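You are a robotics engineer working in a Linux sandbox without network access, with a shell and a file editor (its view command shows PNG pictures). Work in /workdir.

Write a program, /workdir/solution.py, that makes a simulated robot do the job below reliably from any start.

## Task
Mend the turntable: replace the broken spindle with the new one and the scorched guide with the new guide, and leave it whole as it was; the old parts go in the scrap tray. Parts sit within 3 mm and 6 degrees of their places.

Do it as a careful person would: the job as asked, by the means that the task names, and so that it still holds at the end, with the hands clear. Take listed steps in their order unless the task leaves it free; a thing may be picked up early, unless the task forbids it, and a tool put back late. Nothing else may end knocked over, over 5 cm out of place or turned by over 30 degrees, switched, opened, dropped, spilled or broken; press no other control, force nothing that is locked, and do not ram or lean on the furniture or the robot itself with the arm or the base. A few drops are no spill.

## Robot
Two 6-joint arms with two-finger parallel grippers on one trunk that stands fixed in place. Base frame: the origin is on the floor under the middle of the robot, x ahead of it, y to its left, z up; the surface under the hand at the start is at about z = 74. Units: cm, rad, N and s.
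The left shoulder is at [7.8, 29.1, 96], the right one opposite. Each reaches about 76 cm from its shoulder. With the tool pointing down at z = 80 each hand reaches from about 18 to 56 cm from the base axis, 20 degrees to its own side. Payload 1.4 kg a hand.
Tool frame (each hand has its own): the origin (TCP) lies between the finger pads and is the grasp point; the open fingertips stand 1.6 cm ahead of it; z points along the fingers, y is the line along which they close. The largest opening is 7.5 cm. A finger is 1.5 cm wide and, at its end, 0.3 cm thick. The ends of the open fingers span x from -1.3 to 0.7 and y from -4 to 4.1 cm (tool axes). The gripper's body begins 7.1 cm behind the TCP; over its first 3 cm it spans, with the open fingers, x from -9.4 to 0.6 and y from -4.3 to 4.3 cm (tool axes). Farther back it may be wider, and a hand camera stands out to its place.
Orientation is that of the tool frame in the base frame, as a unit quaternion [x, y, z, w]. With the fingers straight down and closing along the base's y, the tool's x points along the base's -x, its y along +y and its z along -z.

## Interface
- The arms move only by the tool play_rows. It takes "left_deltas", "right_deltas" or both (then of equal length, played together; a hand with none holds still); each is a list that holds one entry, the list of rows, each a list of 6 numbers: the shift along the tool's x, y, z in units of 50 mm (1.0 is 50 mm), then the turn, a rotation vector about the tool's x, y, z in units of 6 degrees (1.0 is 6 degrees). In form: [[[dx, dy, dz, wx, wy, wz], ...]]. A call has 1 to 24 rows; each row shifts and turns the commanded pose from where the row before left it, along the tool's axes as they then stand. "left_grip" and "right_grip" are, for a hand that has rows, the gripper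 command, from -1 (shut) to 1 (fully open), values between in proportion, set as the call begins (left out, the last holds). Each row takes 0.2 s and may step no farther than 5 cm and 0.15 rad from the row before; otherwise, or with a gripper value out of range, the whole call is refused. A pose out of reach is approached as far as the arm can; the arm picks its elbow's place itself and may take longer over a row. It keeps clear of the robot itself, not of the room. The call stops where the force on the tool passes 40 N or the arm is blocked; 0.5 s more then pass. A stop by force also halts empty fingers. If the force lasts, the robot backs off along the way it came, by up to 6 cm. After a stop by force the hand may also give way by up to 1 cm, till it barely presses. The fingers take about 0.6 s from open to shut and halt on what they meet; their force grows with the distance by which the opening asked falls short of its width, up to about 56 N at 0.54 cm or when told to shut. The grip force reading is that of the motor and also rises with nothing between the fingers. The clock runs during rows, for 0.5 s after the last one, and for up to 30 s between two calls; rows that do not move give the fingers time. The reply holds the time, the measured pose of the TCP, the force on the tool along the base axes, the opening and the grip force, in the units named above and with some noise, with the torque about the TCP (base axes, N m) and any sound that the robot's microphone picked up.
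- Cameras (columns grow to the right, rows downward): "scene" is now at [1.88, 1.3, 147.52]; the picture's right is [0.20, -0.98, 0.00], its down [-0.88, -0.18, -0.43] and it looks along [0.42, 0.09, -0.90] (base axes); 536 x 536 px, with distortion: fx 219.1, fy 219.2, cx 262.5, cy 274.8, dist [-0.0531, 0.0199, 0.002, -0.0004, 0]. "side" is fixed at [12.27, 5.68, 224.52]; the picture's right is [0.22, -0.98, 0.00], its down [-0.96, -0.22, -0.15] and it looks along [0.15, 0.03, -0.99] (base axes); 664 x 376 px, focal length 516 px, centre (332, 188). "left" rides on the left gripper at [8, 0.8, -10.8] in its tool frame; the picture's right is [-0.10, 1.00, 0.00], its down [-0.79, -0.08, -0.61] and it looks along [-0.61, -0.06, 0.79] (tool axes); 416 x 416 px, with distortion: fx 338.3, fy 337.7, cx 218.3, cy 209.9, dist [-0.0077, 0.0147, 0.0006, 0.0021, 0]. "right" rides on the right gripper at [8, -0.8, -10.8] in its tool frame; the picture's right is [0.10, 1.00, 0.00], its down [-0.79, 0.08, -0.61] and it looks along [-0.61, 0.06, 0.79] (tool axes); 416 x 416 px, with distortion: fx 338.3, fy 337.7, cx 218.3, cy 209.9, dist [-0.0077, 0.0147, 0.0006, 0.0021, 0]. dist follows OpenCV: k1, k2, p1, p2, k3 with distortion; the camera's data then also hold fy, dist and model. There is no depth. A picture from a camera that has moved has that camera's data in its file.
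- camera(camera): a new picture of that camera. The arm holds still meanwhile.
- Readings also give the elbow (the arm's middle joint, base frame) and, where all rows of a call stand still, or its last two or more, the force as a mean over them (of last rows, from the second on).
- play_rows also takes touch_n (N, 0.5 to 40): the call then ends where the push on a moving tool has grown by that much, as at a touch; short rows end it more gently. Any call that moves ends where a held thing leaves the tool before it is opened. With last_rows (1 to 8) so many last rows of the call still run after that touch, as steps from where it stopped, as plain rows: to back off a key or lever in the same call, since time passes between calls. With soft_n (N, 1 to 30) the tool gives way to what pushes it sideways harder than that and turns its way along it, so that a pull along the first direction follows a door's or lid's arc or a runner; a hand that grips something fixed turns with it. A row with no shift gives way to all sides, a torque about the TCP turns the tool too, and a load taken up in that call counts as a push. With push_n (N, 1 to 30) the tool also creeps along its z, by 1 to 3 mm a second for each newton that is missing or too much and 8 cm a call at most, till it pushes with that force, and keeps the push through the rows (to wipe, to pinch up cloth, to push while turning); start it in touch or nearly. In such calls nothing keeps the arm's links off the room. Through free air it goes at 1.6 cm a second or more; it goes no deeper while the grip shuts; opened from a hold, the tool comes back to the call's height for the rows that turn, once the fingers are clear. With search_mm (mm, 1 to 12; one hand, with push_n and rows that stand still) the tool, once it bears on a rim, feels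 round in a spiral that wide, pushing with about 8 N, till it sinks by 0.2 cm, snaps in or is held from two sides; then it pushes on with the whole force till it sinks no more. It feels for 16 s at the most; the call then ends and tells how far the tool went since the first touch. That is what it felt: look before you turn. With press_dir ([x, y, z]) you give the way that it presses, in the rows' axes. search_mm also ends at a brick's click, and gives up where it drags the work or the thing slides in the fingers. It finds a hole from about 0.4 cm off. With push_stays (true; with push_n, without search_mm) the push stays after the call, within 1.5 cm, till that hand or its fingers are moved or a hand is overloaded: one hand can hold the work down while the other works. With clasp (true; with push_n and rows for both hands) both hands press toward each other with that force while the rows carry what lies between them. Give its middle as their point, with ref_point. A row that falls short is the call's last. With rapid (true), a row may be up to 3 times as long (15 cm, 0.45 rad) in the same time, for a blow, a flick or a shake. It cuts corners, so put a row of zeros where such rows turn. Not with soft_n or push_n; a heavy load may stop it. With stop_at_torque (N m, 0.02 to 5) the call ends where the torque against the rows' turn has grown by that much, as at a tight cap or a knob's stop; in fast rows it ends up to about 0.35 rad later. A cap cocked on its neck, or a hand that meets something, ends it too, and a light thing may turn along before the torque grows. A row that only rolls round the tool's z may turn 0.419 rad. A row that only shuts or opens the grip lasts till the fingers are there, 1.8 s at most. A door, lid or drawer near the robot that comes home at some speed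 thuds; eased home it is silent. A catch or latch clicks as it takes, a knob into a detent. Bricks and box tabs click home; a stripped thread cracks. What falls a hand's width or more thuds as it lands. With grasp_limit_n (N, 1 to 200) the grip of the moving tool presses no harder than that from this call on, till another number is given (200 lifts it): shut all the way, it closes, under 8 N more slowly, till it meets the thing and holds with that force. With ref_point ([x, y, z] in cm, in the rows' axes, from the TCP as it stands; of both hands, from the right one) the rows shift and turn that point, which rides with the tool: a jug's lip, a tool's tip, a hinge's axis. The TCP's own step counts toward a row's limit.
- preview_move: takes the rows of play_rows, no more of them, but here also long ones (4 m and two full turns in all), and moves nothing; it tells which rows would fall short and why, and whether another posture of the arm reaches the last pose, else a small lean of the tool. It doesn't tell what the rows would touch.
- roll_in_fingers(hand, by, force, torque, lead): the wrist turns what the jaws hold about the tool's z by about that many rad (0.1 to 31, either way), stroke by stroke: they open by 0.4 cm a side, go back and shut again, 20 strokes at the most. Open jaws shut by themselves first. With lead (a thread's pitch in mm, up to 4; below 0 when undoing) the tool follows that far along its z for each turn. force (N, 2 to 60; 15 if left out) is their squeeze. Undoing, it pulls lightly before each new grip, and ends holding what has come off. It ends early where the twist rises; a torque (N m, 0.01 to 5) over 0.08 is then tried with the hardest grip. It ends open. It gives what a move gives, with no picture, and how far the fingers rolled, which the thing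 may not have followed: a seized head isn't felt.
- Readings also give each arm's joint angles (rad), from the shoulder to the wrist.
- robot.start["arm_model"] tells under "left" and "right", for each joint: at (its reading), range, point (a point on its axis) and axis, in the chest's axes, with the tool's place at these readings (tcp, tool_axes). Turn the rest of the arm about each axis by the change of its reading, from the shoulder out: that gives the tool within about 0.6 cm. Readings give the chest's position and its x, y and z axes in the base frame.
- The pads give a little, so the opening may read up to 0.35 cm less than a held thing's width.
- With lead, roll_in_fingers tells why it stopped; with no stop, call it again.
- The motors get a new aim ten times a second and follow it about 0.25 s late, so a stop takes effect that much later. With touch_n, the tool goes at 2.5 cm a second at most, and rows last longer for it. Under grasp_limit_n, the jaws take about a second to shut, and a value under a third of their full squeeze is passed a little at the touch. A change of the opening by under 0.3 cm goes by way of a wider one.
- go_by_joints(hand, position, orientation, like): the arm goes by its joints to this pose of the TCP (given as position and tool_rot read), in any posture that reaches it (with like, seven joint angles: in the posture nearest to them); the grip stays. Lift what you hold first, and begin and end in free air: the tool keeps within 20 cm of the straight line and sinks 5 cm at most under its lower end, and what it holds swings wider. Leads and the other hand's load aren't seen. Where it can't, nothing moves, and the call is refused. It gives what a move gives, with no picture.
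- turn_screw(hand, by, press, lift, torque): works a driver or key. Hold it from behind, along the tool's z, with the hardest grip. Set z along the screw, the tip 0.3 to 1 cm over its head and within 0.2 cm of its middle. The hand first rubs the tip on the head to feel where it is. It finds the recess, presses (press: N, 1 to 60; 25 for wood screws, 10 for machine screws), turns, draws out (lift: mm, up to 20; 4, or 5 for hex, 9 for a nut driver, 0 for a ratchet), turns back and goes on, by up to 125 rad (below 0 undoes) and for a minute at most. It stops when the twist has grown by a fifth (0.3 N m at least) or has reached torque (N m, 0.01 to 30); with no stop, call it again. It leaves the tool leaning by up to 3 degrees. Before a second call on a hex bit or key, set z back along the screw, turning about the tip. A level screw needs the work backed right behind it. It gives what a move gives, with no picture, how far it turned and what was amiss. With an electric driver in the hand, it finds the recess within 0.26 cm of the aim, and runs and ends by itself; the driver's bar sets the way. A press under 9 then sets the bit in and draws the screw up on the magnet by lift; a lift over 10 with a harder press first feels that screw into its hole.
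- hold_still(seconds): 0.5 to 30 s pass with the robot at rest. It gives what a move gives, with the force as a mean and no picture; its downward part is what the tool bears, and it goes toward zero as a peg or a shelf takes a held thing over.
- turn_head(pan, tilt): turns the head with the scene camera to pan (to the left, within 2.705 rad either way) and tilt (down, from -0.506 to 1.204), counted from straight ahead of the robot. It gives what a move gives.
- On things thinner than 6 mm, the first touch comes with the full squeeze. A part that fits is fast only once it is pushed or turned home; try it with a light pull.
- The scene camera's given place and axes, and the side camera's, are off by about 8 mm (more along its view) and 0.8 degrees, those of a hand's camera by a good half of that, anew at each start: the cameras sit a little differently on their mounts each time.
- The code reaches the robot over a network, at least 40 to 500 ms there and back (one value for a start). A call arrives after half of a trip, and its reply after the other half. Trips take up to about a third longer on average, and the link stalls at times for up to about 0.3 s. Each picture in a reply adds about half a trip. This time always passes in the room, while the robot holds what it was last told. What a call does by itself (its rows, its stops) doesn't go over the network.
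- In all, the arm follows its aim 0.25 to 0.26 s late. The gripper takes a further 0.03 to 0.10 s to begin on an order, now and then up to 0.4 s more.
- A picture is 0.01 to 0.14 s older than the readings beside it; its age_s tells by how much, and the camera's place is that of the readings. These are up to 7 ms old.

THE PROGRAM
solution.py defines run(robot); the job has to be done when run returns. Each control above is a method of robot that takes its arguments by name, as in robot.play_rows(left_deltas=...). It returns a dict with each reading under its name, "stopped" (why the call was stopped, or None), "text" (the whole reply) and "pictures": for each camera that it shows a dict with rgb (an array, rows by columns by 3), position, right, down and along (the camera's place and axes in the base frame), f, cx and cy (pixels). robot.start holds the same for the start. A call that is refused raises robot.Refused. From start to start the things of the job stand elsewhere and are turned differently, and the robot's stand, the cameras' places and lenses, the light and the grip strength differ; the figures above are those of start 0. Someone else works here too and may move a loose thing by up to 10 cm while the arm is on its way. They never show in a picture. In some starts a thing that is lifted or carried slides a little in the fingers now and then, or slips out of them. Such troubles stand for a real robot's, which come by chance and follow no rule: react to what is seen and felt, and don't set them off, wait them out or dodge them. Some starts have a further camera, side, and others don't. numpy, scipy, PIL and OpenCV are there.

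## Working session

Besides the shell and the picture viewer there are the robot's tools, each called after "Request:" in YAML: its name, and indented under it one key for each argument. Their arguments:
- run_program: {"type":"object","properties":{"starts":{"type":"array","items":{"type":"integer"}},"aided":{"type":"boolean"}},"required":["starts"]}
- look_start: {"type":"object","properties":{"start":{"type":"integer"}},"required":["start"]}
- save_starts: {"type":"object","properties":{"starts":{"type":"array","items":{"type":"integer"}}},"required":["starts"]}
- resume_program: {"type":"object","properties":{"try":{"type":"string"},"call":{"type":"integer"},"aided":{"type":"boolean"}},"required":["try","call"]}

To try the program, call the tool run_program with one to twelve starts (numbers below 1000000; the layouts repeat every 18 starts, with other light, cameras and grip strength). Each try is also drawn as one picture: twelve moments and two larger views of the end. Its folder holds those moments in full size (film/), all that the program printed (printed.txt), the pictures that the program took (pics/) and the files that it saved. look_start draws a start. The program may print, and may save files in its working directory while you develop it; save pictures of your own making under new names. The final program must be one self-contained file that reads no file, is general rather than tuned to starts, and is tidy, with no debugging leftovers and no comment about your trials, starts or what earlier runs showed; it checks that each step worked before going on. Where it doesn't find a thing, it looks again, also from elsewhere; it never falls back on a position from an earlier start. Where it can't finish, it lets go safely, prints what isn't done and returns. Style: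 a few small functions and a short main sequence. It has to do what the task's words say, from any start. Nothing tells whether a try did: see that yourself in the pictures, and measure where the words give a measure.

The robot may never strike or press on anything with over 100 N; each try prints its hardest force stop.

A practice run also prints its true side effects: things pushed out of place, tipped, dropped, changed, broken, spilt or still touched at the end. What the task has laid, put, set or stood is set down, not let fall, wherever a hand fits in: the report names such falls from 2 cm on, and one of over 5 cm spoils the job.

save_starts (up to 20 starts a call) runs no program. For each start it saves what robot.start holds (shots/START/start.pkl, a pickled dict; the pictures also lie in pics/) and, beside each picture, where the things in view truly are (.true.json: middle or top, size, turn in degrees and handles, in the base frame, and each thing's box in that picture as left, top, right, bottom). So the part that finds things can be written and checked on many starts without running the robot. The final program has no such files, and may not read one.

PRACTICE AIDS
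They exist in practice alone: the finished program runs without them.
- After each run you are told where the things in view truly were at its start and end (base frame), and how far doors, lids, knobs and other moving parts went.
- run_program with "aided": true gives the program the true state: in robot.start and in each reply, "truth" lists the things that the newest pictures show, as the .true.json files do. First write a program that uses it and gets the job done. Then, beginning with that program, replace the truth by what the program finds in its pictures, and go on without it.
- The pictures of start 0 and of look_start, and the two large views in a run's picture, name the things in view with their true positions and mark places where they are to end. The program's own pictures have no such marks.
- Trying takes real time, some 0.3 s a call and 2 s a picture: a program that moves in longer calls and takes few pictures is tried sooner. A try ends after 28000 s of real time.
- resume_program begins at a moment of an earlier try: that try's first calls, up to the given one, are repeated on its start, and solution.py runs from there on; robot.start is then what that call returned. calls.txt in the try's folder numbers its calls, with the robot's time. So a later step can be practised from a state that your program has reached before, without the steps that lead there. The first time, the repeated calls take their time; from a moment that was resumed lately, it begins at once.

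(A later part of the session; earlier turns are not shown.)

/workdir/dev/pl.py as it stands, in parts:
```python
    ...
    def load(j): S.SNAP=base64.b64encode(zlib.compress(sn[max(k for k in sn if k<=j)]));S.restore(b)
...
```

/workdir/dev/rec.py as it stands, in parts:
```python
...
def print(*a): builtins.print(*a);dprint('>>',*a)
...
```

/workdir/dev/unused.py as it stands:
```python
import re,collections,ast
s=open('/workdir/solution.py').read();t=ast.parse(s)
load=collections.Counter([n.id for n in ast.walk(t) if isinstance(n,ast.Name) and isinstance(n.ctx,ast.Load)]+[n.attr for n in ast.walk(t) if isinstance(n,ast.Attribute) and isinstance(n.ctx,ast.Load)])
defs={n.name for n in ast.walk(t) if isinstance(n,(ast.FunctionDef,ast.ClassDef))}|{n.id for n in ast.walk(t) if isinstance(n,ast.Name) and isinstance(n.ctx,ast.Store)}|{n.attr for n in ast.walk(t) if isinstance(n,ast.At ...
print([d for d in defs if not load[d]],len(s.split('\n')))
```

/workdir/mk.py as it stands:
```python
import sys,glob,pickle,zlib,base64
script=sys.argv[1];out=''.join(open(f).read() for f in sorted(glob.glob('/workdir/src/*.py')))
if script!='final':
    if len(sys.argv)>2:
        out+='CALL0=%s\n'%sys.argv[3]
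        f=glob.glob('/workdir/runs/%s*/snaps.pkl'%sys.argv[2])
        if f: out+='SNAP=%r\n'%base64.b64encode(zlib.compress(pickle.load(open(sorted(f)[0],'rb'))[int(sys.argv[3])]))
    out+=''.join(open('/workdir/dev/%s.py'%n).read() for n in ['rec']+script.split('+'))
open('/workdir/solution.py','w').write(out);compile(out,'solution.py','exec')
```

```bash
cd /workdir && python - <<'EOF'
import pickle
L=pickle.load(open('runs/087_start2002/log.pkl','rb'))
for i in range(448,458):
    n,k,o=L[i]
    print(i,n,len(k.get('left_deltas',[[]])[0]),o['t'],o['left_position'],o['left_grip_width'],o['left_contact_force'],o['left_ft_torque'],(o.get('stopped') or '')[:200],o.get('heard'))
L=pickle.load(open('runs/080_start2002/log.pkl','rb'))
for i in range(68,76):
    n,k,o=L[i]
    print(i,n,len(k.get('left_deltas',[[]])[0]),o['t'],o['left_position'],o['left_grip_width'],o['left_contact_force'],o['left_ft_torque'],(o.get('stopped') or '')[:200],o.get('heard'))
EOF
```

```text
448 play_rows 2 1076.6 [47.27, 48.2, 75.86] 0.48 [1.6, 0.0, 0.8] [0.3, 0.04, 0.01]  None
449 play_rows 15 1080.6 [47.11, 48.0, 78.53] 0.48 [-2.5, -1.3, -5.6] [0.66, 0.22, 0.02]  None
450 play_rows 10 1083.6 [47.22, 47.87, 80.24] 0.48 [-4.6, -1.4, -6.7] [0.69, 0.16, -0.01]  None
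451 play_rows 24 1089.7 [43.03, 29.32, 85.99] 0.54 [1.7, 16.9, 2.8] [0.27, 0.2, -0.14]  None
452 play_rows 18 1092.6 [46.06, 29.0, 87.69] 0.37 [-2.9, 2.3, -0.7] [-0.02, -0.38, -0.23] stopped in row 10 (left hand): the force on the tool passed its limit at 40 N (the readings are from after the stop); the commanded pose is now the measured one None
453 play_rows 2 1094.0 [45.96, 29.13, 87.58] 0.34 [-2.2, 2.8, 0.7] [0.06, -0.12, -0.21]  None
454 go_by_joints 0 1095.2 [46.0, 29.35, 87.69] 0.34 [-1.6, 0.8, -4.3] [0.13, 0.03, -0.1]  None
455 play_rows 20 1100.2 [47.98, 47.6, 81.32] 0.45 [-1.1, -1.0, -3.7] [0.3, -0.17, -0.04]  None
456 play_rows 12 1103.6 [47.99, 48.31, 78.62] 0.35 [-3.4, -0.9, -1.6] [0.38, -0.16, -0.15]  None
457 play_rows 21 1108.8 [47.08, 47.15, 76.7] 0.38 [-3.7, -2.0, 4.6] [0.32, -0.14, -0.16]  None
68 play_rows 2 148.3 [38.26, -0.17, 82.34] 0.45 [0.9, -0.1, -0.3] [0.0, 0.18, 0.02]  None
69 play_rows 23 153.9 [38.43, -0.3, 85.1] 0.45 [0.0, 1.5, -5.7] [0.39, 0.53, 0.06]  None
70 play_rows 9 156.7 [38.65, -0.21, 86.89] 0.45 [1.6, -1.9, -4.6] [0.47, 0.54, 0.03]  None
71 play_rows 24 162.8 [35.93, 32.39, 85.3] 0.67 [-2.8, -2.2, -4.8] [0.34, 0.34, 0.13]  None
72 play_rows 21 168.1 [33.16, 54.35, 81.31] 0.53 [-1.5, -1.8, -3.9] [0.26, 0.41, -0.02]  None
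73 play_rows 14 172.0 [33.38, 54.93, 78.23] 0.43 [0.1, 0.4, -3.6] [0.15, 0.38, -0.02]  None
74 play_rows 19 176.8 [33.18, 53.41, 76.21] 0.37 [-2.6, -2.7, 3.3] [0.18, 0.23, -0.03]  None
75 play_rows 6 178.9 [33.12, 53.47, 76.21] 0.37 [-1.0, -2.0, 2.0] [0.06, 0.05, 0.04]  None
```

```bash
cd /workdir && python mk.py final && awk 'length>120' solution.py; python dev/unused.py 2>&1 | tail -2; wc -l solution.py; cp solution.py dev/final_088.py; diff dev/final_079.py solution.py; grep -n "open(\|pickle\|truth" solution.py
```

```text
['run', '_'] 1867
1866 solution.py
1766c1766
<             return platter.point[2] < TABLE_Z + 3 and norm(platter.point - guide.point) > platter.radius + 6
---
>             return platter.point[2] < TABLE_Z + 4 and norm(platter.point - guide.point) > platter.radius + 6
1795,1797c1795,1799
<         """The platter must not lie on the guide or in its way."""
<         self.new_guide.loosen(spread(0.4, 2))
<         self.find(self.new_guide, patience=1)
---
>         """The platter must not lie in the guide's way; a guide that shows nowhere is sought under it."""
>         guide = self.new_guide
>         guide.loosen(spread(0.4, 2))
>         if not self.find(guide):
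>             guide.put(shift(self.platter.point[:2], TABLE_Z) @ guide.rests[0], LOOSE)
1799c1801
<         self.install(self.new_guide, [self.left, self.right])
---
>         self.install(guide, [self.left, self.right])
```

Request:
run_program:
  starts: [2039,2040,2041,2042,2043,2044,2045,2046,2047,2048,2049,2050]

```text
start 2039: the program ran to its end; ended at 579 s after 290 calls; force stops 0; side effects: none; picture: runs/088_start2039/film.png
truly, at the start (base frame, cm): new guide middle [36.1, 29.0, 74.7], turned -84.0 degrees; glass platter middle [33.0, -2.0, 81.1], turned -90.0 degrees; new spindle middle [21.3, -32.5, 75.4], turned 146.0 degrees; scorched guide middle [33.0, -2.0, 79.2], turned -40.0 degrees; scrap top [39.5, -34.0, 74.4], turned -90.0 degrees; drilled block middle [21.5, -27.0, 74.8], turned -90.0 degrees; scrap tray middle [39.5, -34.0, 75.5], turned -90.0 degrees; first new guide wheel middle [36.9, 21.1, 74.7], turned to 0.0 degrees (shut 0.0, open 360.0); second new guide wheel middle [42.6, 33.8, 74.7], turned to -0.0 degrees (shut 0.0, open 360.0); leaflet middle [66.4, 1.4, 87.3], turned -84.0 degrees
truly, at the end (base frame, cm): new guide middle [33.0, -2.0, 79.2], turned -40.0 degrees; glass platter middle [32.9, -2.0, 81.1], turned -90.0 degrees; new spindle middle [33.0, -2.2, 79.0], turned -89.0 degrees; broken spindle middle [40.3, -34.3, 75.8], turned -93.0 degrees; scorched guide middle [39.9, -33.8, 75.1], turned -45.0 degrees; scrap top [39.5, -34.0, 74.4], turned -90.0 degrees; third scorched guide wheel middle [32.2, -35.9, 75.1], turned to -1.1 degrees (shut 0.0, open 360.0); scrap tray middle [39.5, -34.0, 75.5], turned -90.0 degrees; first scorched guide wheel middle [45.6, -39.4, 75.1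], turned to 6.0 degrees (shut 0.0, open 360.0); drilled block middle [21.5, -27.0, 74.8], turned -90.0 degrees; second scorched guide wheel middle [41.9, -26.0, 75.1], turned to 2.0 degrees (shut 0.0, open 360.0)
truly, parts that move: first new guide wheel turns from 0 (shut) to 360 (open) degrees: 0 at the start, -1.1 to 0 on the way, -0.8 at the end; second new guide wheel turns from 0 (shut) to 360 (open) degrees: -0 at the start, -2.9 to -0 on the way, -2.6 at the end; third new guide wheel turns from 0 (shut) to 360 (open) degrees: -0 at the start, -0 to 3.3 on the way, 3.3 at the end; third scorched guide wheel turns from 0 (shut) to 360 (open) degrees: -1 at the start, -1.1 to -1 on the way, -1.1 at the end; second scorched guide wheel turns from 0 (shut) to 360 (open) degrees: -7.6 at the start, -8.3 to 2 on the way, 2 at the end; first scorched guide wheel turns from 0 (shut) to 360 (open) degrees: 3.3 at the start, 3.3 to 6 on the way, 6 at the end
The turntable is mended.

start 2040: the program ran to its end; ended at 510 s after 288 calls; force stops 0; side effects: none; picture: runs/088_start2040/film.png
truly, at the start (base frame, cm): new guide middle [44.3, 31.7, 74.7], turned -80.0 degrees; glass platter middle [43.0, -2.0, 81.1], turned -90.0 degrees; new spindle middle [24.8, -23.4, 75.4], turned 97.0 degrees; scrap top [49.5, -34.0, 74.4], turned -90.0 degrees; drilled block middle [31.5, -27.0, 74.8], turned -90.0 degrees; first new guide wheel middle [45.7, 23.8, 74.7], turned to 0.0 degrees (shut 0.0, open 360.0); scrap tray middle [49.5, -34.0, 75.5], turned -90.0 degrees
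truly, at the end (base frame, cm): new guide middle [43.0, -2.0, 79.2], turned -40.0 degrees; glass platter middle [43.0, -2.0, 81.1], turned -90.0 degrees; new spindle middle [43.0, -2.2, 79.0], turned -90.0 degrees; broken spindle middle [50.6, -34.2, 75.8], turned -93.0 degrees; scorched guide middle [50.1, -33.8, 75.1], turned -46.0 degrees; scrap top [49.5, -34.0, 74.4], turned -90.0 degrees; third scorched guide wheel middle [42.3, -35.8, 75.1], turned to -4.9 degrees (shut 0.0, open 360.0); drilled block middle [31.5, -27.0, 74.8], turned -90.0 degrees; scrap tray middle [49.5, -34.0, 75.5], turned -90.0 degrees; first scorched guide wheel middle [55.7, -39.5, 75.1], turned to 2.3 degrees (shut 0.0, open 360.0); second scorched guide wheel middle [52.2, -26.1, 75.1], turned to -2.4 degrees (shut 0.0, open 360.0)
truly, parts that move: first new guide wheel turns from 0 (shut) to 360 (open) degrees: 0 at the start, -0.1 to 0.7 on the way, 0.7 at the end; third new guide wheel turns from 0 (shut) to 360 (open) degrees: -0 at the start, -0 to -0 on the way, 0 at the end; second new guide wheel turns from 0 (shut) to 360 (open) degrees: -0 at the start, -0 to 1.6 on the way, 1.6 at the end; third scorched guide wheel turns from 0 (shut) to 360 (open) degrees: -5.6 at the start, -5.6 to -4.9 on the way, -4.9 at the end; first scorched guide wheel turns from 0 (shut) to 360 (open) degrees: -0.2 at the start, -0.2 to 2.3 on the way, 2.3 at the end; second scorched guide wheel turns from 0 (shut) to 360 (open) degrees: -3 at the start, -3 to -2.4 on the way, -2.4 at the end
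The turntable is mended.

start 2041: the program ran to its end; ended at 830 s after 431 calls; force stops 0; side effects: none; picture: runs/088_start2041/film.png
truly, at the start (base frame, cm): new guide middle [43.3, 41.2, 74.7], turned -71.0 degrees; glass platter middle [43.0, 13.0, 81.1], turned -90.0 degrees; new spindle middle [33.7, -23.4, 75.4], turned 0.0 degrees; scrap top [49.5, -19.0, 74.4], turned -90.0 degrees; drilled block middle [31.5, -12.0, 74.8], turned -90.0 degrees; first new guide wheel middle [45.9, 33.7, 74.7], turned to -0.0 degrees (shut 0.0, open 360.0); scrap tray middle [49.5, -19.0, 75.5], turned -90.0 degrees
truly, at the end (base frame, cm): new guide middle [43.0, 13.0, 79.2], turned -40.0 degrees; glass platter middle [42.8, 12.9, 81.1], turned -90.0 degrees; new spindle middle [43.0, 12.8, 79.0], turned -90.0 degrees; broken spindle middle [50.4, -18.9, 75.8], turned -89.0 degrees; scorched guide middle [49.7, -18.6, 75.1], turned -45.0 degrees; scrap top [49.5, -19.0, 74.4], turned -90.0 degrees; third scorched guide wheel middle [41.9, -20.7, 75.1], turned to -7.1 degrees (shut 0.0, open 360.0); scrap tray middle [49.5, -19.0, 75.5], turned -90.0 degrees; first scorched guide wheel middle [55.3, -24.3, 75.1], turned to 5.7 degrees (shut 0.0, open 360.0); drilled block middle [31.5, -12.0, 74.8], turned -90.0 degrees; second scorched guide wheel middle [51.8, -10.9, 75.1], turned to -4.6 degrees (shut 0.0, open 360.0)
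truly, parts that move: first new guide wheel turns from 0 (shut) to 360 (open) degrees: -0 at the start, -0 to 1.6 on the way, 1.6 at the end; third new guide wheel turns from 0 (shut) to 360 (open) degrees: -0 at the start, -0 to 2 on the way, 2 at the end; second new guide wheel turns from 0 (shut) to 360 (open) degrees: -0 at the start, -2.7 to -0 on the way, -2.7 at the end; third scorched guide wheel turns from 0 (shut) to 360 (open) degrees: -7.1 at the start, -7.4 to -7.1 on the way, -7.1 at the end; first scorched guide wheel turns from 0 (shut) to 360 (open) degrees: 2.1 at the start, 2.1 to 5.7 on the way, 5.7 at the end; second scorched guide wheel turns from 0 (shut) to 360 (open) degrees: -6.7 at the start, -6.7 to -4.6 on the way, -4.6 at the end
The turntable is mended.

start 2042: the program ran to its end; ended at 561 s after 309 calls; force stops 0; side effects: none; picture: runs/088_start2042/film.png
truly, at the start (base frame, cm): new guide middle [44.6, 26.1, 74.7], turned -39.0 degrees; glass platter middle [38.0, -7.0, 81.1], turned -90.0 degrees; new spindle middle [25.4, -26.6, 75.4], turned -170.0 degrees; scrap top [44.5, -39.0, 74.4], turned -90.0 degrees; drilled block middle [26.5, -32.0, 74.8], turned -90.0 degrees; scrap tray middle [44.5, -39.0, 75.5], turned -90.0 degrees; third new guide wheel middle [37.2, 23.2, 74.7], turned to -0.0 degrees (shut 0.0, open 360.0)
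truly, at the end (base frame, cm): new guide middle [37.8, -7.0, 79.2], turned -40.0 degrees; glass platter middle [37.9, -6.8, 81.1], turned -90.0 degrees; new spindle middle [38.0, -7.2, 79.0], turned -90.0 degrees; broken spindle middle [45.8, -39.2, 75.8], turned -92.0 degrees; scorched guide middle [45.2, -38.8, 75.1], turned -46.0 degrees; scrap top [44.5, -39.0, 74.4], turned -90.0 degrees; third scorched guide wheel middle [37.4, -40.7, 75.1], turned to -10.9 degrees (shut 0.0, open 360.0); drilled block middle [26.5, -32.0, 74.8], turned -90.0 degrees; scrap tray middle [44.5, -39.0, 75.5], turned -90.0 degrees; second scorched guide wheel middle [47.4, -31.1, 75.1], turned to 3.7 degrees (shut 0.0, open 360.0); first scorched guide wheel middle [50.7, -44.5, 75.1], turned to 4.0 degrees (shut 0.0, open 360.0)
truly, parts that move: third new guide wheel turns from 0 (shut) to 360 (open) degrees: -0 at the start, -0.3 to -0 on the way, -0.3 at the end; first new guide wheel turns from 0 (shut) to 360 (open) degrees: 0 at the start, 0 to 0.6 on the way, 0.6 at the end; second new guide wheel turns from 0 (shut) to 360 (open) degrees: -0 at the start, -2.5 to -0 on the way, -2.4 at the end; third scorched guide wheel turns from 0 (shut) to 360 (open) degrees: -11.1 at the start, -11.1 to -10.9 on the way, -10.9 at the end; second scorched guide wheel turns from 0 (shut) to 360 (open) degrees: -9 at the start, -9.8 to 3.7 on the way, 3.7 at the end; first scorched guide wheel turns from 0 (shut) to 360 (open) degrees: 4 at the start, 4 to 4 on the way, 4 at the end
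The turntable is mended.

start 2043: the program ran to its end; ended at 534 s after 288 calls; force stops 0; side effects: none; picture: runs/088_start2043/film.png
truly, at the start (base frame, cm): new guide middle [44.1, 22.2, 74.7], turned -64.0 degrees; glass platter middle [43.0, -7.0, 81.1], turned -90.0 degrees; new spindle middle [31.1, -40.5, 75.4], turned -85.0 degrees; scrap top [49.5, -39.0, 74.4], turned -90.0 degrees; drilled block middle [31.5, -32.0, 74.8], turned -90.0 degrees; third new guide wheel middle [36.1, 22.7, 74.7], turned to -0.0 degrees (shut 0.0, open 360.0); scrap tray middle [49.5, -39.0, 75.5], turned -90.0 degrees; second new guide wheel middle [48.6, 28.8, 74.7], turned to -0.0 degrees (shut 0.0, open 360.0)
truly, at the end (base frame, cm): new guide middle [42.9, -7.1, 79.2], turned -40.0 degrees; glass platter middle [43.1, -7.1, 81.1], turned -91.0 degrees; new spindle middle [43.0, -7.2, 79.0], turned -90.0 degrees; broken spindle middle [50.5, -39.2, 75.8], turned -93.0 degrees; scorched guide middle [50.5, -38.8, 75.1], turned -46.0 degrees; scrap top [49.5, -39.0, 74.4], turned -90.0 degrees; third scorched guide wheel middle [42.8, -40.8, 75.1], turned to 4.8 degrees (shut 0.0, open 360.0); drilled block middle [31.5, -32.0, 74.8], turned -90.0 degrees; scrap tray middle [49.5, -39.0, 75.5], turned -90.0 degrees; second scorched guide wheel middle [52.7, -31.1, 75.1], turned to -4.2 degrees (shut 0.0, open 360.0); first scorched guide wheel middle [56.1, -44.5, 75.1], turned to 4.5 degrees (shut 0.0, open 360.0)
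truly, parts that move: third new guide wheel turns from 0 (shut) to 360 (open) degrees: -0 at the start, -0.6 to -0 on the way, -0.6 at the end; second new guide wheel turns from 0 (shut) to 360 (open) degrees: -0 at the start, -1.2 to -0 on the way, -1.2 at the end; first new guide wheel turns from 0 (shut) to 360 (open) degrees: -0 at the start, -0 to 0.3 on the way, 0.3 at the end; third scorched guide wheel turns from 0 (shut) to 360 (open) degrees: 1.9 at the start, 1.9 to 4.8 on the way, 4.8 at the end; second scorched guide wheel turns from 0 (shut) to 360 (open) degrees: -10 at the start, -12.3 to -4.2 on the way, -4.2 at the end; first scorched guide wheel turns from 0 (shut) to 360 (open) degrees: 4.5 at the start, 4.5 to 4.5 on the way, 4.5 at the end
The turntable is mended.

start 2044: the program ran to its end; ended at 700 s after 370 calls; force stops 0; side effects: none; picture: runs/088_start2044/film.png
truly, at the start (base frame, cm): new guide middle [46.1, 42.0, 74.7], turned -66.0 degrees; glass platter middle [48.0, 13.0, 81.1], turned -90.0 degrees; new spindle middle [31.5, -14.1, 75.2], turned -95.0 degrees; scrap top [54.5, -19.0, 74.4], turned -90.0 degrees; drilled block middle [36.2, -15.4, 74.8], turned -92.0 degrees; scrap tray middle [54.5, -19.0, 75.5], turned -90.0 degrees
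truly, at the end (base frame, cm): new guide middle [48.0, 12.9, 79.2], turned -39.0 degrees; glass platter middle [47.9, 12.9, 81.1], turned -91.0 degrees; new spindle middle [48.0, 12.8, 79.0], turned -90.0 degrees; broken spindle middle [55.6, -18.9, 75.8], turned -89.0 degrees; scorched guide middle [55.3, -18.7, 75.1], turned -45.0 degrees; scrap top [54.5, -19.0, 74.4], turned -90.0 degrees; third scorched guide wheel middle [47.5, -20.7, 75.1], turned to -1.1 degrees (shut 0.0, open 360.0); drilled block middle [36.2, -15.4, 74.8], turned -92.0 degrees; scrap tray middle [54.5, -19.0, 75.5], turned -90.0 degrees; first scorched guide wheel middle [60.9, -24.4, 75.1], turned to -6.6 degrees (shut 0.0, open 360.0); second scorched guide wheel middle [57.4, -11.0, 75.1], turned to -13.2 degrees (shut 0.0, open 360.0)
truly, parts that move: third new guide wheel turns from 0 (shut) to 360 (open) degrees: -0 at the start, -1 to -0 on the way, -0.9 at the end; first new guide wheel turns from 0 (shut) to 360 (open) degrees: 0 at the start, -0.5 to 1.6 on the way, 1.6 at the end; second new guide wheel turns from 0 (shut) to 360 (open) degrees: -0 at the start, -0 to 0.3 on the way, 0.3 at the end; third scorched guide wheel turns from 0 (shut) to 360 (open) degrees: -0 at the start, -1.1 to -0 on the way, -1.1 at the end; first scorched guide wheel turns from 0 (shut) to 360 (open) degrees: -9 at the start, -9 to -6.6 on the way, -6.6 at the end; second scorched guide wheel turns from 0 (shut) to 360 (open) degrees: -11.2 at the start, -13.2 to -10.2 on the way, -13.2 at the end
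The turntable is mended.

start 2045: the program ran to its end; ended at 633 s after 335 calls; force stops 0; side effects: none; picture: runs/088_start2045/film.png
truly, at the start (base frame, cm): new guide middle [34.9, 40.6, 74.7], turned -69.0 degrees; glass platter middle [43.0, 8.0, 81.1], turned -90.0 degrees; new spindle middle [30.0, -24.4, 75.4], turned 149.0 degrees; scrap top [49.5, -24.0, 74.4], turned -90.0 degrees; drilled block middle [33.0, -22.6, 74.8], turned -101.0 degrees; first new guide wheel middle [37.8, 33.2, 74.7], turned to 0.0 degrees (shut 0.0, open 360.0); scrap tray middle [49.5, -24.0, 75.5], turned -90.0 degrees
truly, at the end (base frame, cm): new guide middle [42.8, 7.9, 79.2], turned -40.0 degrees; glass platter middle [43.0, 8.0, 81.1], turned -89.0 degrees; new spindle middle [43.0, 7.8, 79.0], turned -89.0 degrees; broken spindle middle [50.0, -24.1, 75.8], turned -90.0 degrees; scorched guide middle [49.8, -23.9, 75.1], turned -45.0 degrees; scrap top [49.5, -24.0, 74.4], turned -90.0 degrees; third scorched guide wheel middle [42.1, -26.0, 75.1], turned to 10.0 degrees (shut 0.0, open 360.0); drilled block middle [33.1, -22.5, 74.8], turned -101.0 degrees; scrap tray middle [49.5, -24.0, 75.5], turned -90.0 degrees; first scorched guide wheel middle [55.5, -29.6, 75.1], turned to -1.7 degrees (shut 0.0, open 360.0); second scorched guide wheel middle [51.9, -16.2, 75.1], turned to -8.6 degrees (shut 0.0, open 360.0)
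truly, parts that move: first new guide wheel turns from 0 (shut) to 360 (open) degrees: 0 at the start, -0.4 to 1.1 on the way, 1.1 at the end; third new guide wheel turns from 0 (shut) to 360 (open) degrees: -0 at the start, -0 to 1.8 on the way, 1.8 at the end; second new guide wheel turns from 0 (shut) to 360 (open) degrees: -0 at the start, -1.7 to -0 on the way, -1.2 at the end; third scorched guide wheel turns from 0 (shut) to 360 (open) degrees: 9.8 at the start, 9.8 to 10.1 on the way, 10 at the end; second scorched guide wheel turns from 0 (shut) to 360 (open) degrees: -6.6 at the start, -8.6 to -6.6 on the way, -8.6 at the end; first scorched guide wheel turns from 0 (shut) to 360 (open) degrees: -0.6 at the start, -1.9 to -0.6 on the way, -1.7 at the end
The turntable is mended.

start 2046: the program ran to its end; ended at 658 s after 341 calls; force stops 0; side effects: none; picture: runs/088_start2046/film.png
truly, at the start (base frame, cm): new guide middle [41.6, 25.2, 74.7], turned -82.0 degrees; glass platter middle [48.0, -7.0, 81.1], turned -90.0 degrees; new spindle middle [29.2, -25.8, 75.4], turned -58.0 degrees; scrap top [54.5, -39.0, 74.4], turned -90.0 degrees; drilled block middle [36.5, -32.0, 74.8], turned -90.0 degrees; third new guide wheel middle [34.2, 28.2, 74.7], turned to -0.0 degrees (shut 0.0, open 360.0); scrap tray middle [54.5, -39.0, 75.5], turned -90.0 degrees; second new guide wheel middle [47.9, 30.2, 74.7], turned to -0.0 degrees (shut 0.0, open 360.0)
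truly, at the end (base frame, cm): new guide middle [47.9, -7.0, 79.2], turned -161.0 degrees; glass platter middle [47.8, -7.0, 81.1], turned -89.0 degrees; new spindle middle [48.0, -7.2, 79.0], turned -90.0 degrees; broken spindle middle [55.4, -39.2, 75.8], turned -92.0 degrees; scorched guide middle [55.0, -38.8, 75.1], turned -44.0 degrees; scrap top [54.5, -39.0, 74.4], turned -90.0 degrees; drilled block middle [36.5, -32.0, 74.8], turned -90.0 degrees; third scorched guide wheel middle [47.3, -41.0, 75.1], turned to -4.6 degrees (shut 0.0, open 360.0); scrap tray middle [54.5, -39.0, 75.5], turned -90.0 degrees; second scorched guide wheel middle [56.9, -31.0, 75.1], turned to -3.1 degrees (shut 0.0, open 360.0); first scorched guide wheel middle [60.8, -44.3, 75.1], turned to 5.9 degrees (shut 0.0, open 360.0)
truly, parts that move: third new guide wheel turns from 0 (shut) to 360 (open) degrees: -0 at the start, -1.5 to -0 on the way, -0.2 at the end; second new guide wheel turns from 0 (shut) to 360 (open) degrees: -0 at the start, -0 to 6.8 on the way, 6 at the end; first new guide wheel turns from 0 (shut) to 360 (open) degrees: 0 at the start, -0.9 to 4.3 on the way, 3.8 at the end; third scorched guide wheel turns from 0 (shut) to 360 (open) degrees: -3.3 at the start, -4.6 to -3.3 on the way, -4.6 at the end; second scorched guide wheel turns from 0 (shut) to 360 (open) degrees: -4.5 at the start, -5.1 to -3.1 on the way, -3.1 at the end; first scorched guide wheel turns from 0 (shut) to 360 (open) degrees: 3.6 at the start, 3.6 to 5.9 on the way, 5.9 at the end
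new guide: the hand is blocked; trying again
The turntable is mended.

start 2047: the program ran to its end; ended at 514 s after 286 calls; force stops 0; side effects: none; picture: runs/088_start2047/film.png
truly, at the start (base frame, cm): new guide middle [42.5, 39.4, 74.7], turned -57.0 degrees; glass platter middle [43.0, 8.0, 81.1], turned -90.0 degrees; new spindle middle [26.0, -16.7, 75.4], turned 6.0 degrees; scorched guide middle [43.0, 8.0, 79.2], turned -40.0 degrees; scrap top [49.5, -24.0, 74.4], turned -90.0 degrees; drilled block middle [31.5, -17.0, 74.8], turned -90.0 degrees; first new guide wheel middle [46.9, 32.8, 74.7], turned to 0.0 degrees (shut 0.0, open 360.0); scrap tray middle [49.5, -24.0, 75.5], turned -90.0 degrees
truly, at the end (base frame, cm): new guide middle [42.9, 8.0, 79.2], turned -40.0 degrees; glass platter middle [42.8, 8.0, 81.1], turned -91.0 degrees; new spindle middle [43.0, 7.8, 79.0], turned -91.0 degrees; broken spindle middle [50.2, -24.3, 75.8], turned -89.0 degrees; scorched guide middle [50.1, -24.1, 75.1], turned -45.0 degrees; scrap top [49.5, -24.0, 74.4], turned -90.0 degrees; third scorched guide wheel middle [42.3, -26.1, 75.1], turned to -6.3 degrees (shut 0.0, open 360.0); drilled block middle [31.5, -17.0, 74.8], turned -90.0 degrees; scrap tray middle [49.5, -24.0, 75.5], turned -90.0 degrees; first scorched guide wheel middle [55.7, -29.8, 75.1], turned to -1.0 degrees (shut 0.0, open 360.0); second scorched guide wheel middle [52.2, -16.4, 75.1], turned to -14.8 degrees (shut 0.0, open 360.0)
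truly, parts that move: first new guide wheel turns from 0 (shut) to 360 (open) degrees: 0 at the start, 0 to 1.8 on the way, 1.7 at the end; third new guide wheel turns from 0 (shut) to 360 (open) degrees: -0 at the start, -0.3 to -0 on the way, -0.3 at the end; second new guide wheel turns from 0 (shut) to 360 (open) degrees: -0 at the start, -0.9 to 0.5 on the way, 0.5 at the end; third scorched guide wheel turns from 0 (shut) to 360 (open) degrees: -4.7 at the start, -6.4 to -4.7 on the way, -6.3 at the end; first scorched guide wheel turns from 0 (shut) to 360 (open) degrees: 0.3 at the start, -1 to 1.1 on the way, -1 at the end; second scorched guide wheel turns from 0 (shut) to 360 (open) degrees: -10.8 at the start, -14.8 to -10.8 on the way, -14.8 at the end
The turntable is mended.

start 2048: the program ran to its end; ended at 837 s after 418 calls; force stops 0; side effects: none; picture: runs/088_start2048/film.png
truly, at the start (base frame, cm): new guide middle [41.1, 33.1, 74.7], turned -84.0 degrees; glass platter middle [43.0, 3.0, 81.1], turned -90.0 degrees; new spindle middle [29.4, -15.5, 75.4], turned 115.0 degrees; scrap top [49.5, -29.0, 74.4], turned -90.0 degrees; drilled block middle [31.5, -22.0, 74.8], turned -90.0 degrees; third new guide wheel middle [33.8, 36.4, 74.7], turned to -0.0 degrees (shut 0.0, open 360.0); scrap tray middle [49.5, -29.0, 75.5], turned -90.0 degrees; second new guide wheel middle [47.6, 37.8, 74.7], turned to -0.0 degrees (shut 0.0, open 360.0); first new guide wheel middle [41.9, 25.2, 74.7], turned to -0.0 degrees (shut 0.0, open 360.0)
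truly, at the end (base frame, cm): new guide middle [42.9, 2.9, 79.2], turned -40.0 degrees; glass platter middle [43.1, 2.9, 81.1], turned -91.0 degrees; new spindle middle [43.0, 2.8, 79.0], turned -90.0 degrees; broken spindle middle [50.0, -29.4, 75.8], turned -93.0 degrees; scorched guide middle [49.8, -28.9, 75.1], turned -45.0 degrees; scrap top [49.5, -29.0, 74.4], turned -90.0 degrees; third scorched guide wheel middle [42.1, -31.0, 75.1], turned to -2.3 degrees (shut 0.0, open 360.0); drilled block middle [31.5, -22.0, 74.8], turned -90.0 degrees; scrap tray middle [49.5, -29.0, 75.5], turned -90.0 degrees; first scorched guide wheel middle [55.5, -34.6, 75.1], turned to 3.8 degrees (shut 0.0, open 360.0); second scorched guide wheel middle [51.9, -21.2, 75.1], turned to -4.1 degrees (shut 0.0, open 360.0)
truly, parts that move: third new guide wheel turns from 0 (shut) to 360 (open) degrees: -0 at the start, -10.2 to 0.1 on the way, -10.2 at the end; second new guide wheel turns from 0 (shut) to 360 (open) degrees: -0 at the start, -4.7 to -0 on the way, -4.7 at the end; first new guide wheel turns from 0 (shut) to 360 (open) degrees: -0 at the start, -0.2 to 1.6 on the way, 1.6 at the end; third scorched guide wheel turns from 0 (shut) to 360 (open) degrees: -2.6 at the start, -2.6 to -2.2 on the way, -2.3 at the end; first scorched guide wheel turns from 0 (shut) to 360 (open) degrees: 3.6 at the start, 3.6 to 3.8 on the way, 3.8 at the end; second scorched guide wheel turns from 0 (shut) to 360 (open) degrees: -7.1 at the start, -7.1 to -4.1 on the way, -4.1 at the end
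The turntable is mended.

start 2049: the program ran to its end; ended at 777 s after 422 calls; force stops 0; side effects: none; picture: runs/088_start2049/film.png
truly, at the start (base frame, cm): new guide middle [50.5, 33.9, 74.7], turned -65.0 degrees; glass platter middle [48.0, 3.0, 81.1], turned -90.0 degrees; new spindle middle [36.1, -31.6, 75.4], turned 5.0 degrees; scrap top [54.5, -29.0, 74.4], turned -90.0 degrees; drilled block middle [36.5, -22.0, 74.8], turned -90.0 degrees; third new guide wheel middle [42.6, 34.6, 74.7], turned to -0.0 degrees (shut 0.0, open 360.0); scrap tray middle [54.5, -29.0, 75.5], turned -90.0 degrees; second new guide wheel middle [55.2, 40.4, 74.7], turned to -0.0 degrees (shut 0.0, open 360.0)
truly, at the end (base frame, cm): new guide middle [47.9, 2.9, 79.2], turned -40.0 degrees; glass platter middle [48.1, 3.1, 81.1], turned -90.0 degrees; new spindle middle [48.0, 2.8, 79.0], turned -90.0 degrees; broken spindle middle [55.3, -29.4, 75.8], turned -93.0 degrees; scorched guide middle [55.1, -28.7, 75.1], turned -45.0 degrees; scrap top [54.5, -29.0, 74.4], turned -90.0 degrees; third scorched guide wheel middle [47.4, -30.8, 75.1], turned to -0.4 degrees (shut 0.0, open 360.0); drilled block middle [36.5, -22.0, 74.8], turned -90.0 degrees; scrap tray middle [54.5, -29.0, 75.5], turned -90.0 degrees; first scorched guide wheel middle [60.7, -34.4, 75.1], turned to -5.0 degrees (shut 0.0, open 360.0); second scorched guide wheel middle [57.1, -21.0, 75.1], turned to -5.9 degrees (shut 0.0, open 360.0)
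truly, parts that move: third new guide wheel turns from 0 (shut) to 360 (open) degrees: -0 at the start, -0.7 to -0 on the way, -0.7 at the end; second new guide wheel turns from 0 (shut) to 360 (open) degrees: -0 at the start, -2 to -0 on the way, -1.3 at the end; first new guide wheel turns from 0 (shut) to 360 (open) degrees: -0 at the start, -0 to 1.3 on the way, 1.3 at the end; third scorched guide wheel turns from 0 (shut) to 360 (open) degrees: 0.5 at the start, -1 to 0.5 on the way, -0.4 at the end; first scorched guide wheel turns from 0 (shut) to 360 (open) degrees: -6.1 at the start, -6.1 to -5 on the way, -5 at the end; second scorched guide wheel turns from 0 (shut) to 360 (open) degrees: -6.5 at the start, -6.5 to 0.2 on the way, -5.9 at the end
new spindle: its way is blocked; trying again
glass platter: it is not between the fingers; trying again
The turntable is mended.

start 2050: the program ran to its end; ended at 516 s after 287 calls; force stops 0; side effects: none; picture: runs/088_start2050/film.png
truly, at the start (base frame, cm): new guide middle [31.8, 44.0, 74.7], turned -80.0 degrees; glass platter middle [38.0, 13.0, 81.1], turned -90.0 degrees; new spindle middle [25.3, -18.6, 75.4], turned 167.0 degrees; scrap top [44.5, -19.0, 74.4], turned -90.0 degrees; drilled block middle [28.1, -14.9, 74.8], turned -100.0 degrees; first new guide wheel middle [33.3, 36.1, 74.7], turned to 0.0 degrees (shut 0.0, open 360.0); scrap tray middle [44.5, -19.0, 75.5], turned -90.0 degrees; leaflet middle [68.6, 10.3, 87.3], turned -93.0 degrees
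truly, at the end (base frame, cm): new guide middle [37.9, 13.0, 79.2], turned -40.0 degrees; glass platter middle [37.9, 13.1, 81.1], turned -89.0 degrees; new spindle middle [38.0, 12.8, 79.0], turned -90.0 degrees; broken spindle middle [45.1, -19.2, 75.8], turned -90.0 degrees; scorched guide middle [44.8, -18.9, 75.1], turned -45.0 degrees; scrap top [44.5, -19.0, 74.4], turned -90.0 degrees; third scorched guide wheel middle [37.1, -21.0, 75.1], turned to -3.3 degrees (shut 0.0, open 360.0); first scorched guide wheel middle [50.5, -24.6, 75.1], turned to 6.4 degrees (shut 0.0, open 360.0); scrap tray middle [44.5, -19.0, 75.5], turned -90.0 degrees; drilled block middle [28.1, -14.9, 74.8], turned -100.0 degrees; second scorched guide wheel middle [46.9, -11.2, 75.1], turned to 0.7 degrees (shut 0.0, open 360.0)
truly, parts that move: first new guide wheel turns from 0 (shut) to 360 (open) degrees: 0 at the start, 0 to 1 on the way, 1 at the end; second new guide wheel turns from 0 (shut) to 360 (open) degrees: -0 at the start, -1.4 to -0 on the way, -1.4 at the end; third new guide wheel turns from 0 (shut) to 360 (open) degrees: -0 at the start, -0 to 1.1 on the way, 1.1 at the end; third scorched guide wheel turns from 0 (shut) to 360 (open) degrees: -4.9 at the start, -4.9 to -3.3 on the way, -3.3 at the end; second scorched guide wheel turns from 0 (shut) to 360 (open) degrees: 0.7 at the start, 0.7 to 0.7 on the way, 0.7 at the end; first scorched guide wheel turns from 0 (shut) to 360 (open) degrees: 2.9 at the start, 0.6 to 6.5 on the way, 6.4 at the end
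The turntable is mended.
```

```bash
cd /workdir && cat dev/mo.py; for s in 2046 2049; do echo $s; ls runs/088_start$s/pics | grep png | sed 's/.png//' | tr '\n' ' '; echo; grep -v "play_rows\|camera" runs/088_start$s/calls.txt; done
```

```text
"""montage of a run's own pictures: RUN first last [scale cols]"""
import sys,glob,cv2,numpy as np,os
d='/workdir/runs/'+sys.argv[1];a,b=int(sys.argv[2]),int(sys.argv[3]);s=float(sys.argv[4]) if len(sys.argv)>4 else .6;c=int(sys.argv[5]) if len(sys.argv)>5 else 5
ims=[]
for f in sorted(glob.glob(d+'/pics/*.png')):
    n=os.path.basename(f)
    if a<=int(n[:3])<=b:
        im=cv2.resize(cv2.imread(f),(int(416*s),)*2,interpolation=cv2.INTER_AREA);cv2.putText(im,n[:-4],(3,14),0,.5,(0,255,255),1);ims.append(im)
while len(ims)%c: ims.append(0*ims[0])
cv2.imwrite('/workdir/v/a.png',np.vstack([np.hstack(ims[i:i+c]) for i in range(0,len(ims),c)]))
2046
000_left 000_right 000_scene 000_side 002_left 004_right 009_left 015_right 018_right 022_right 026_right 029_right 032_right 038_left 042_left 046_left 049_left 055_right 058_left 062_left 089_left 092_right 096_right 099_right 104_right 109_right 115_right 120_right 128_right 131_right 135_right 139_right 142_right 148_right 153_right 162_right 164_right 183_right 189_right 191_right 213_right 215_right 219_right 223_right 227_right 233_right 237_right 245_right 247_right 251_left 255_left 258_left 261_right 265_left 271_left 281_left 285_right 289_left 293_left 300_left 303_right 308_left 317_right 328_right 332_left 335_right 347_right 352_right 361_right 369_right 371_right 376_left 381_right 384_right 386_right 388_right 
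2049
000_left 000_right 000_scene 000_side 002_left 004_right 010_left 015_right 019_right 022_right 026_right 029_right 032_right 037_left 041_left 045_left 049_left 055_right 059_left 062_left 095_left 098_right 102_right 105_right 110_right 115_right 121_right 126_right 134_right 137_right 141_right 145_right 151_right 156_right 160_right 168_right 172_right 175_right 181_right 185_right 190_right 198_right 228_right 233_right 242_right 255_right 257_right 261_right 265_right 269_right 277_right 281_right 289_right 291_right 295_left 298_left 301_left 305_right 309_left 313_left 318_left 323_right 331_left 337_right 347_right 351_left 354_right 374_left 377_right 394_right 401_right 406_right 416_right 418_right 421_left 423_right 437_right 440_right 443_right 451_right 453_right 456_left 459_left 463_right 466_right 468_right 470_right 
324 594.4 s go_by_joints
```

View /workdir/runs/088_start2049/film.png

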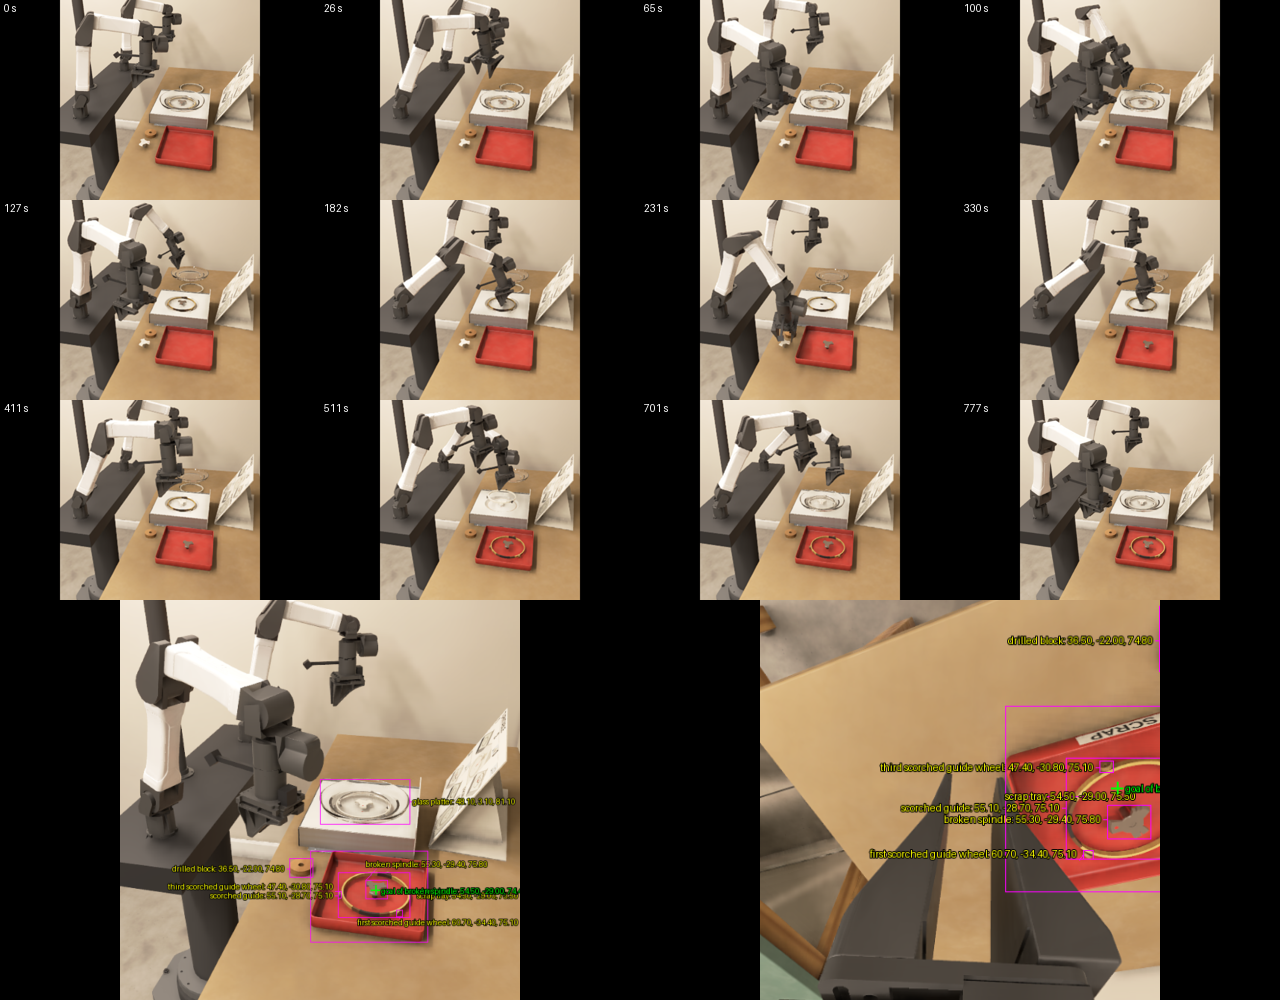

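```bash
cd /workdir/dev && python mo.py 088_start2049 145 198 0.55 5 && cp ../v/a.png ../v/a1.png && python mo.py 088_start2049 347 418 0.55 5 && cp ../v/a.png ../v/a2.png && python mo.py 088_start2046 258 303 0.55 5 && python -c "
import cv2,numpy as np
cv2.imwrite('/workdir/v/b.png',np.vstack([cv2.imread('/workdir/v/%s.png'%n) for n in ('a1','a2','a')]))"
```

```text
(no output)
```

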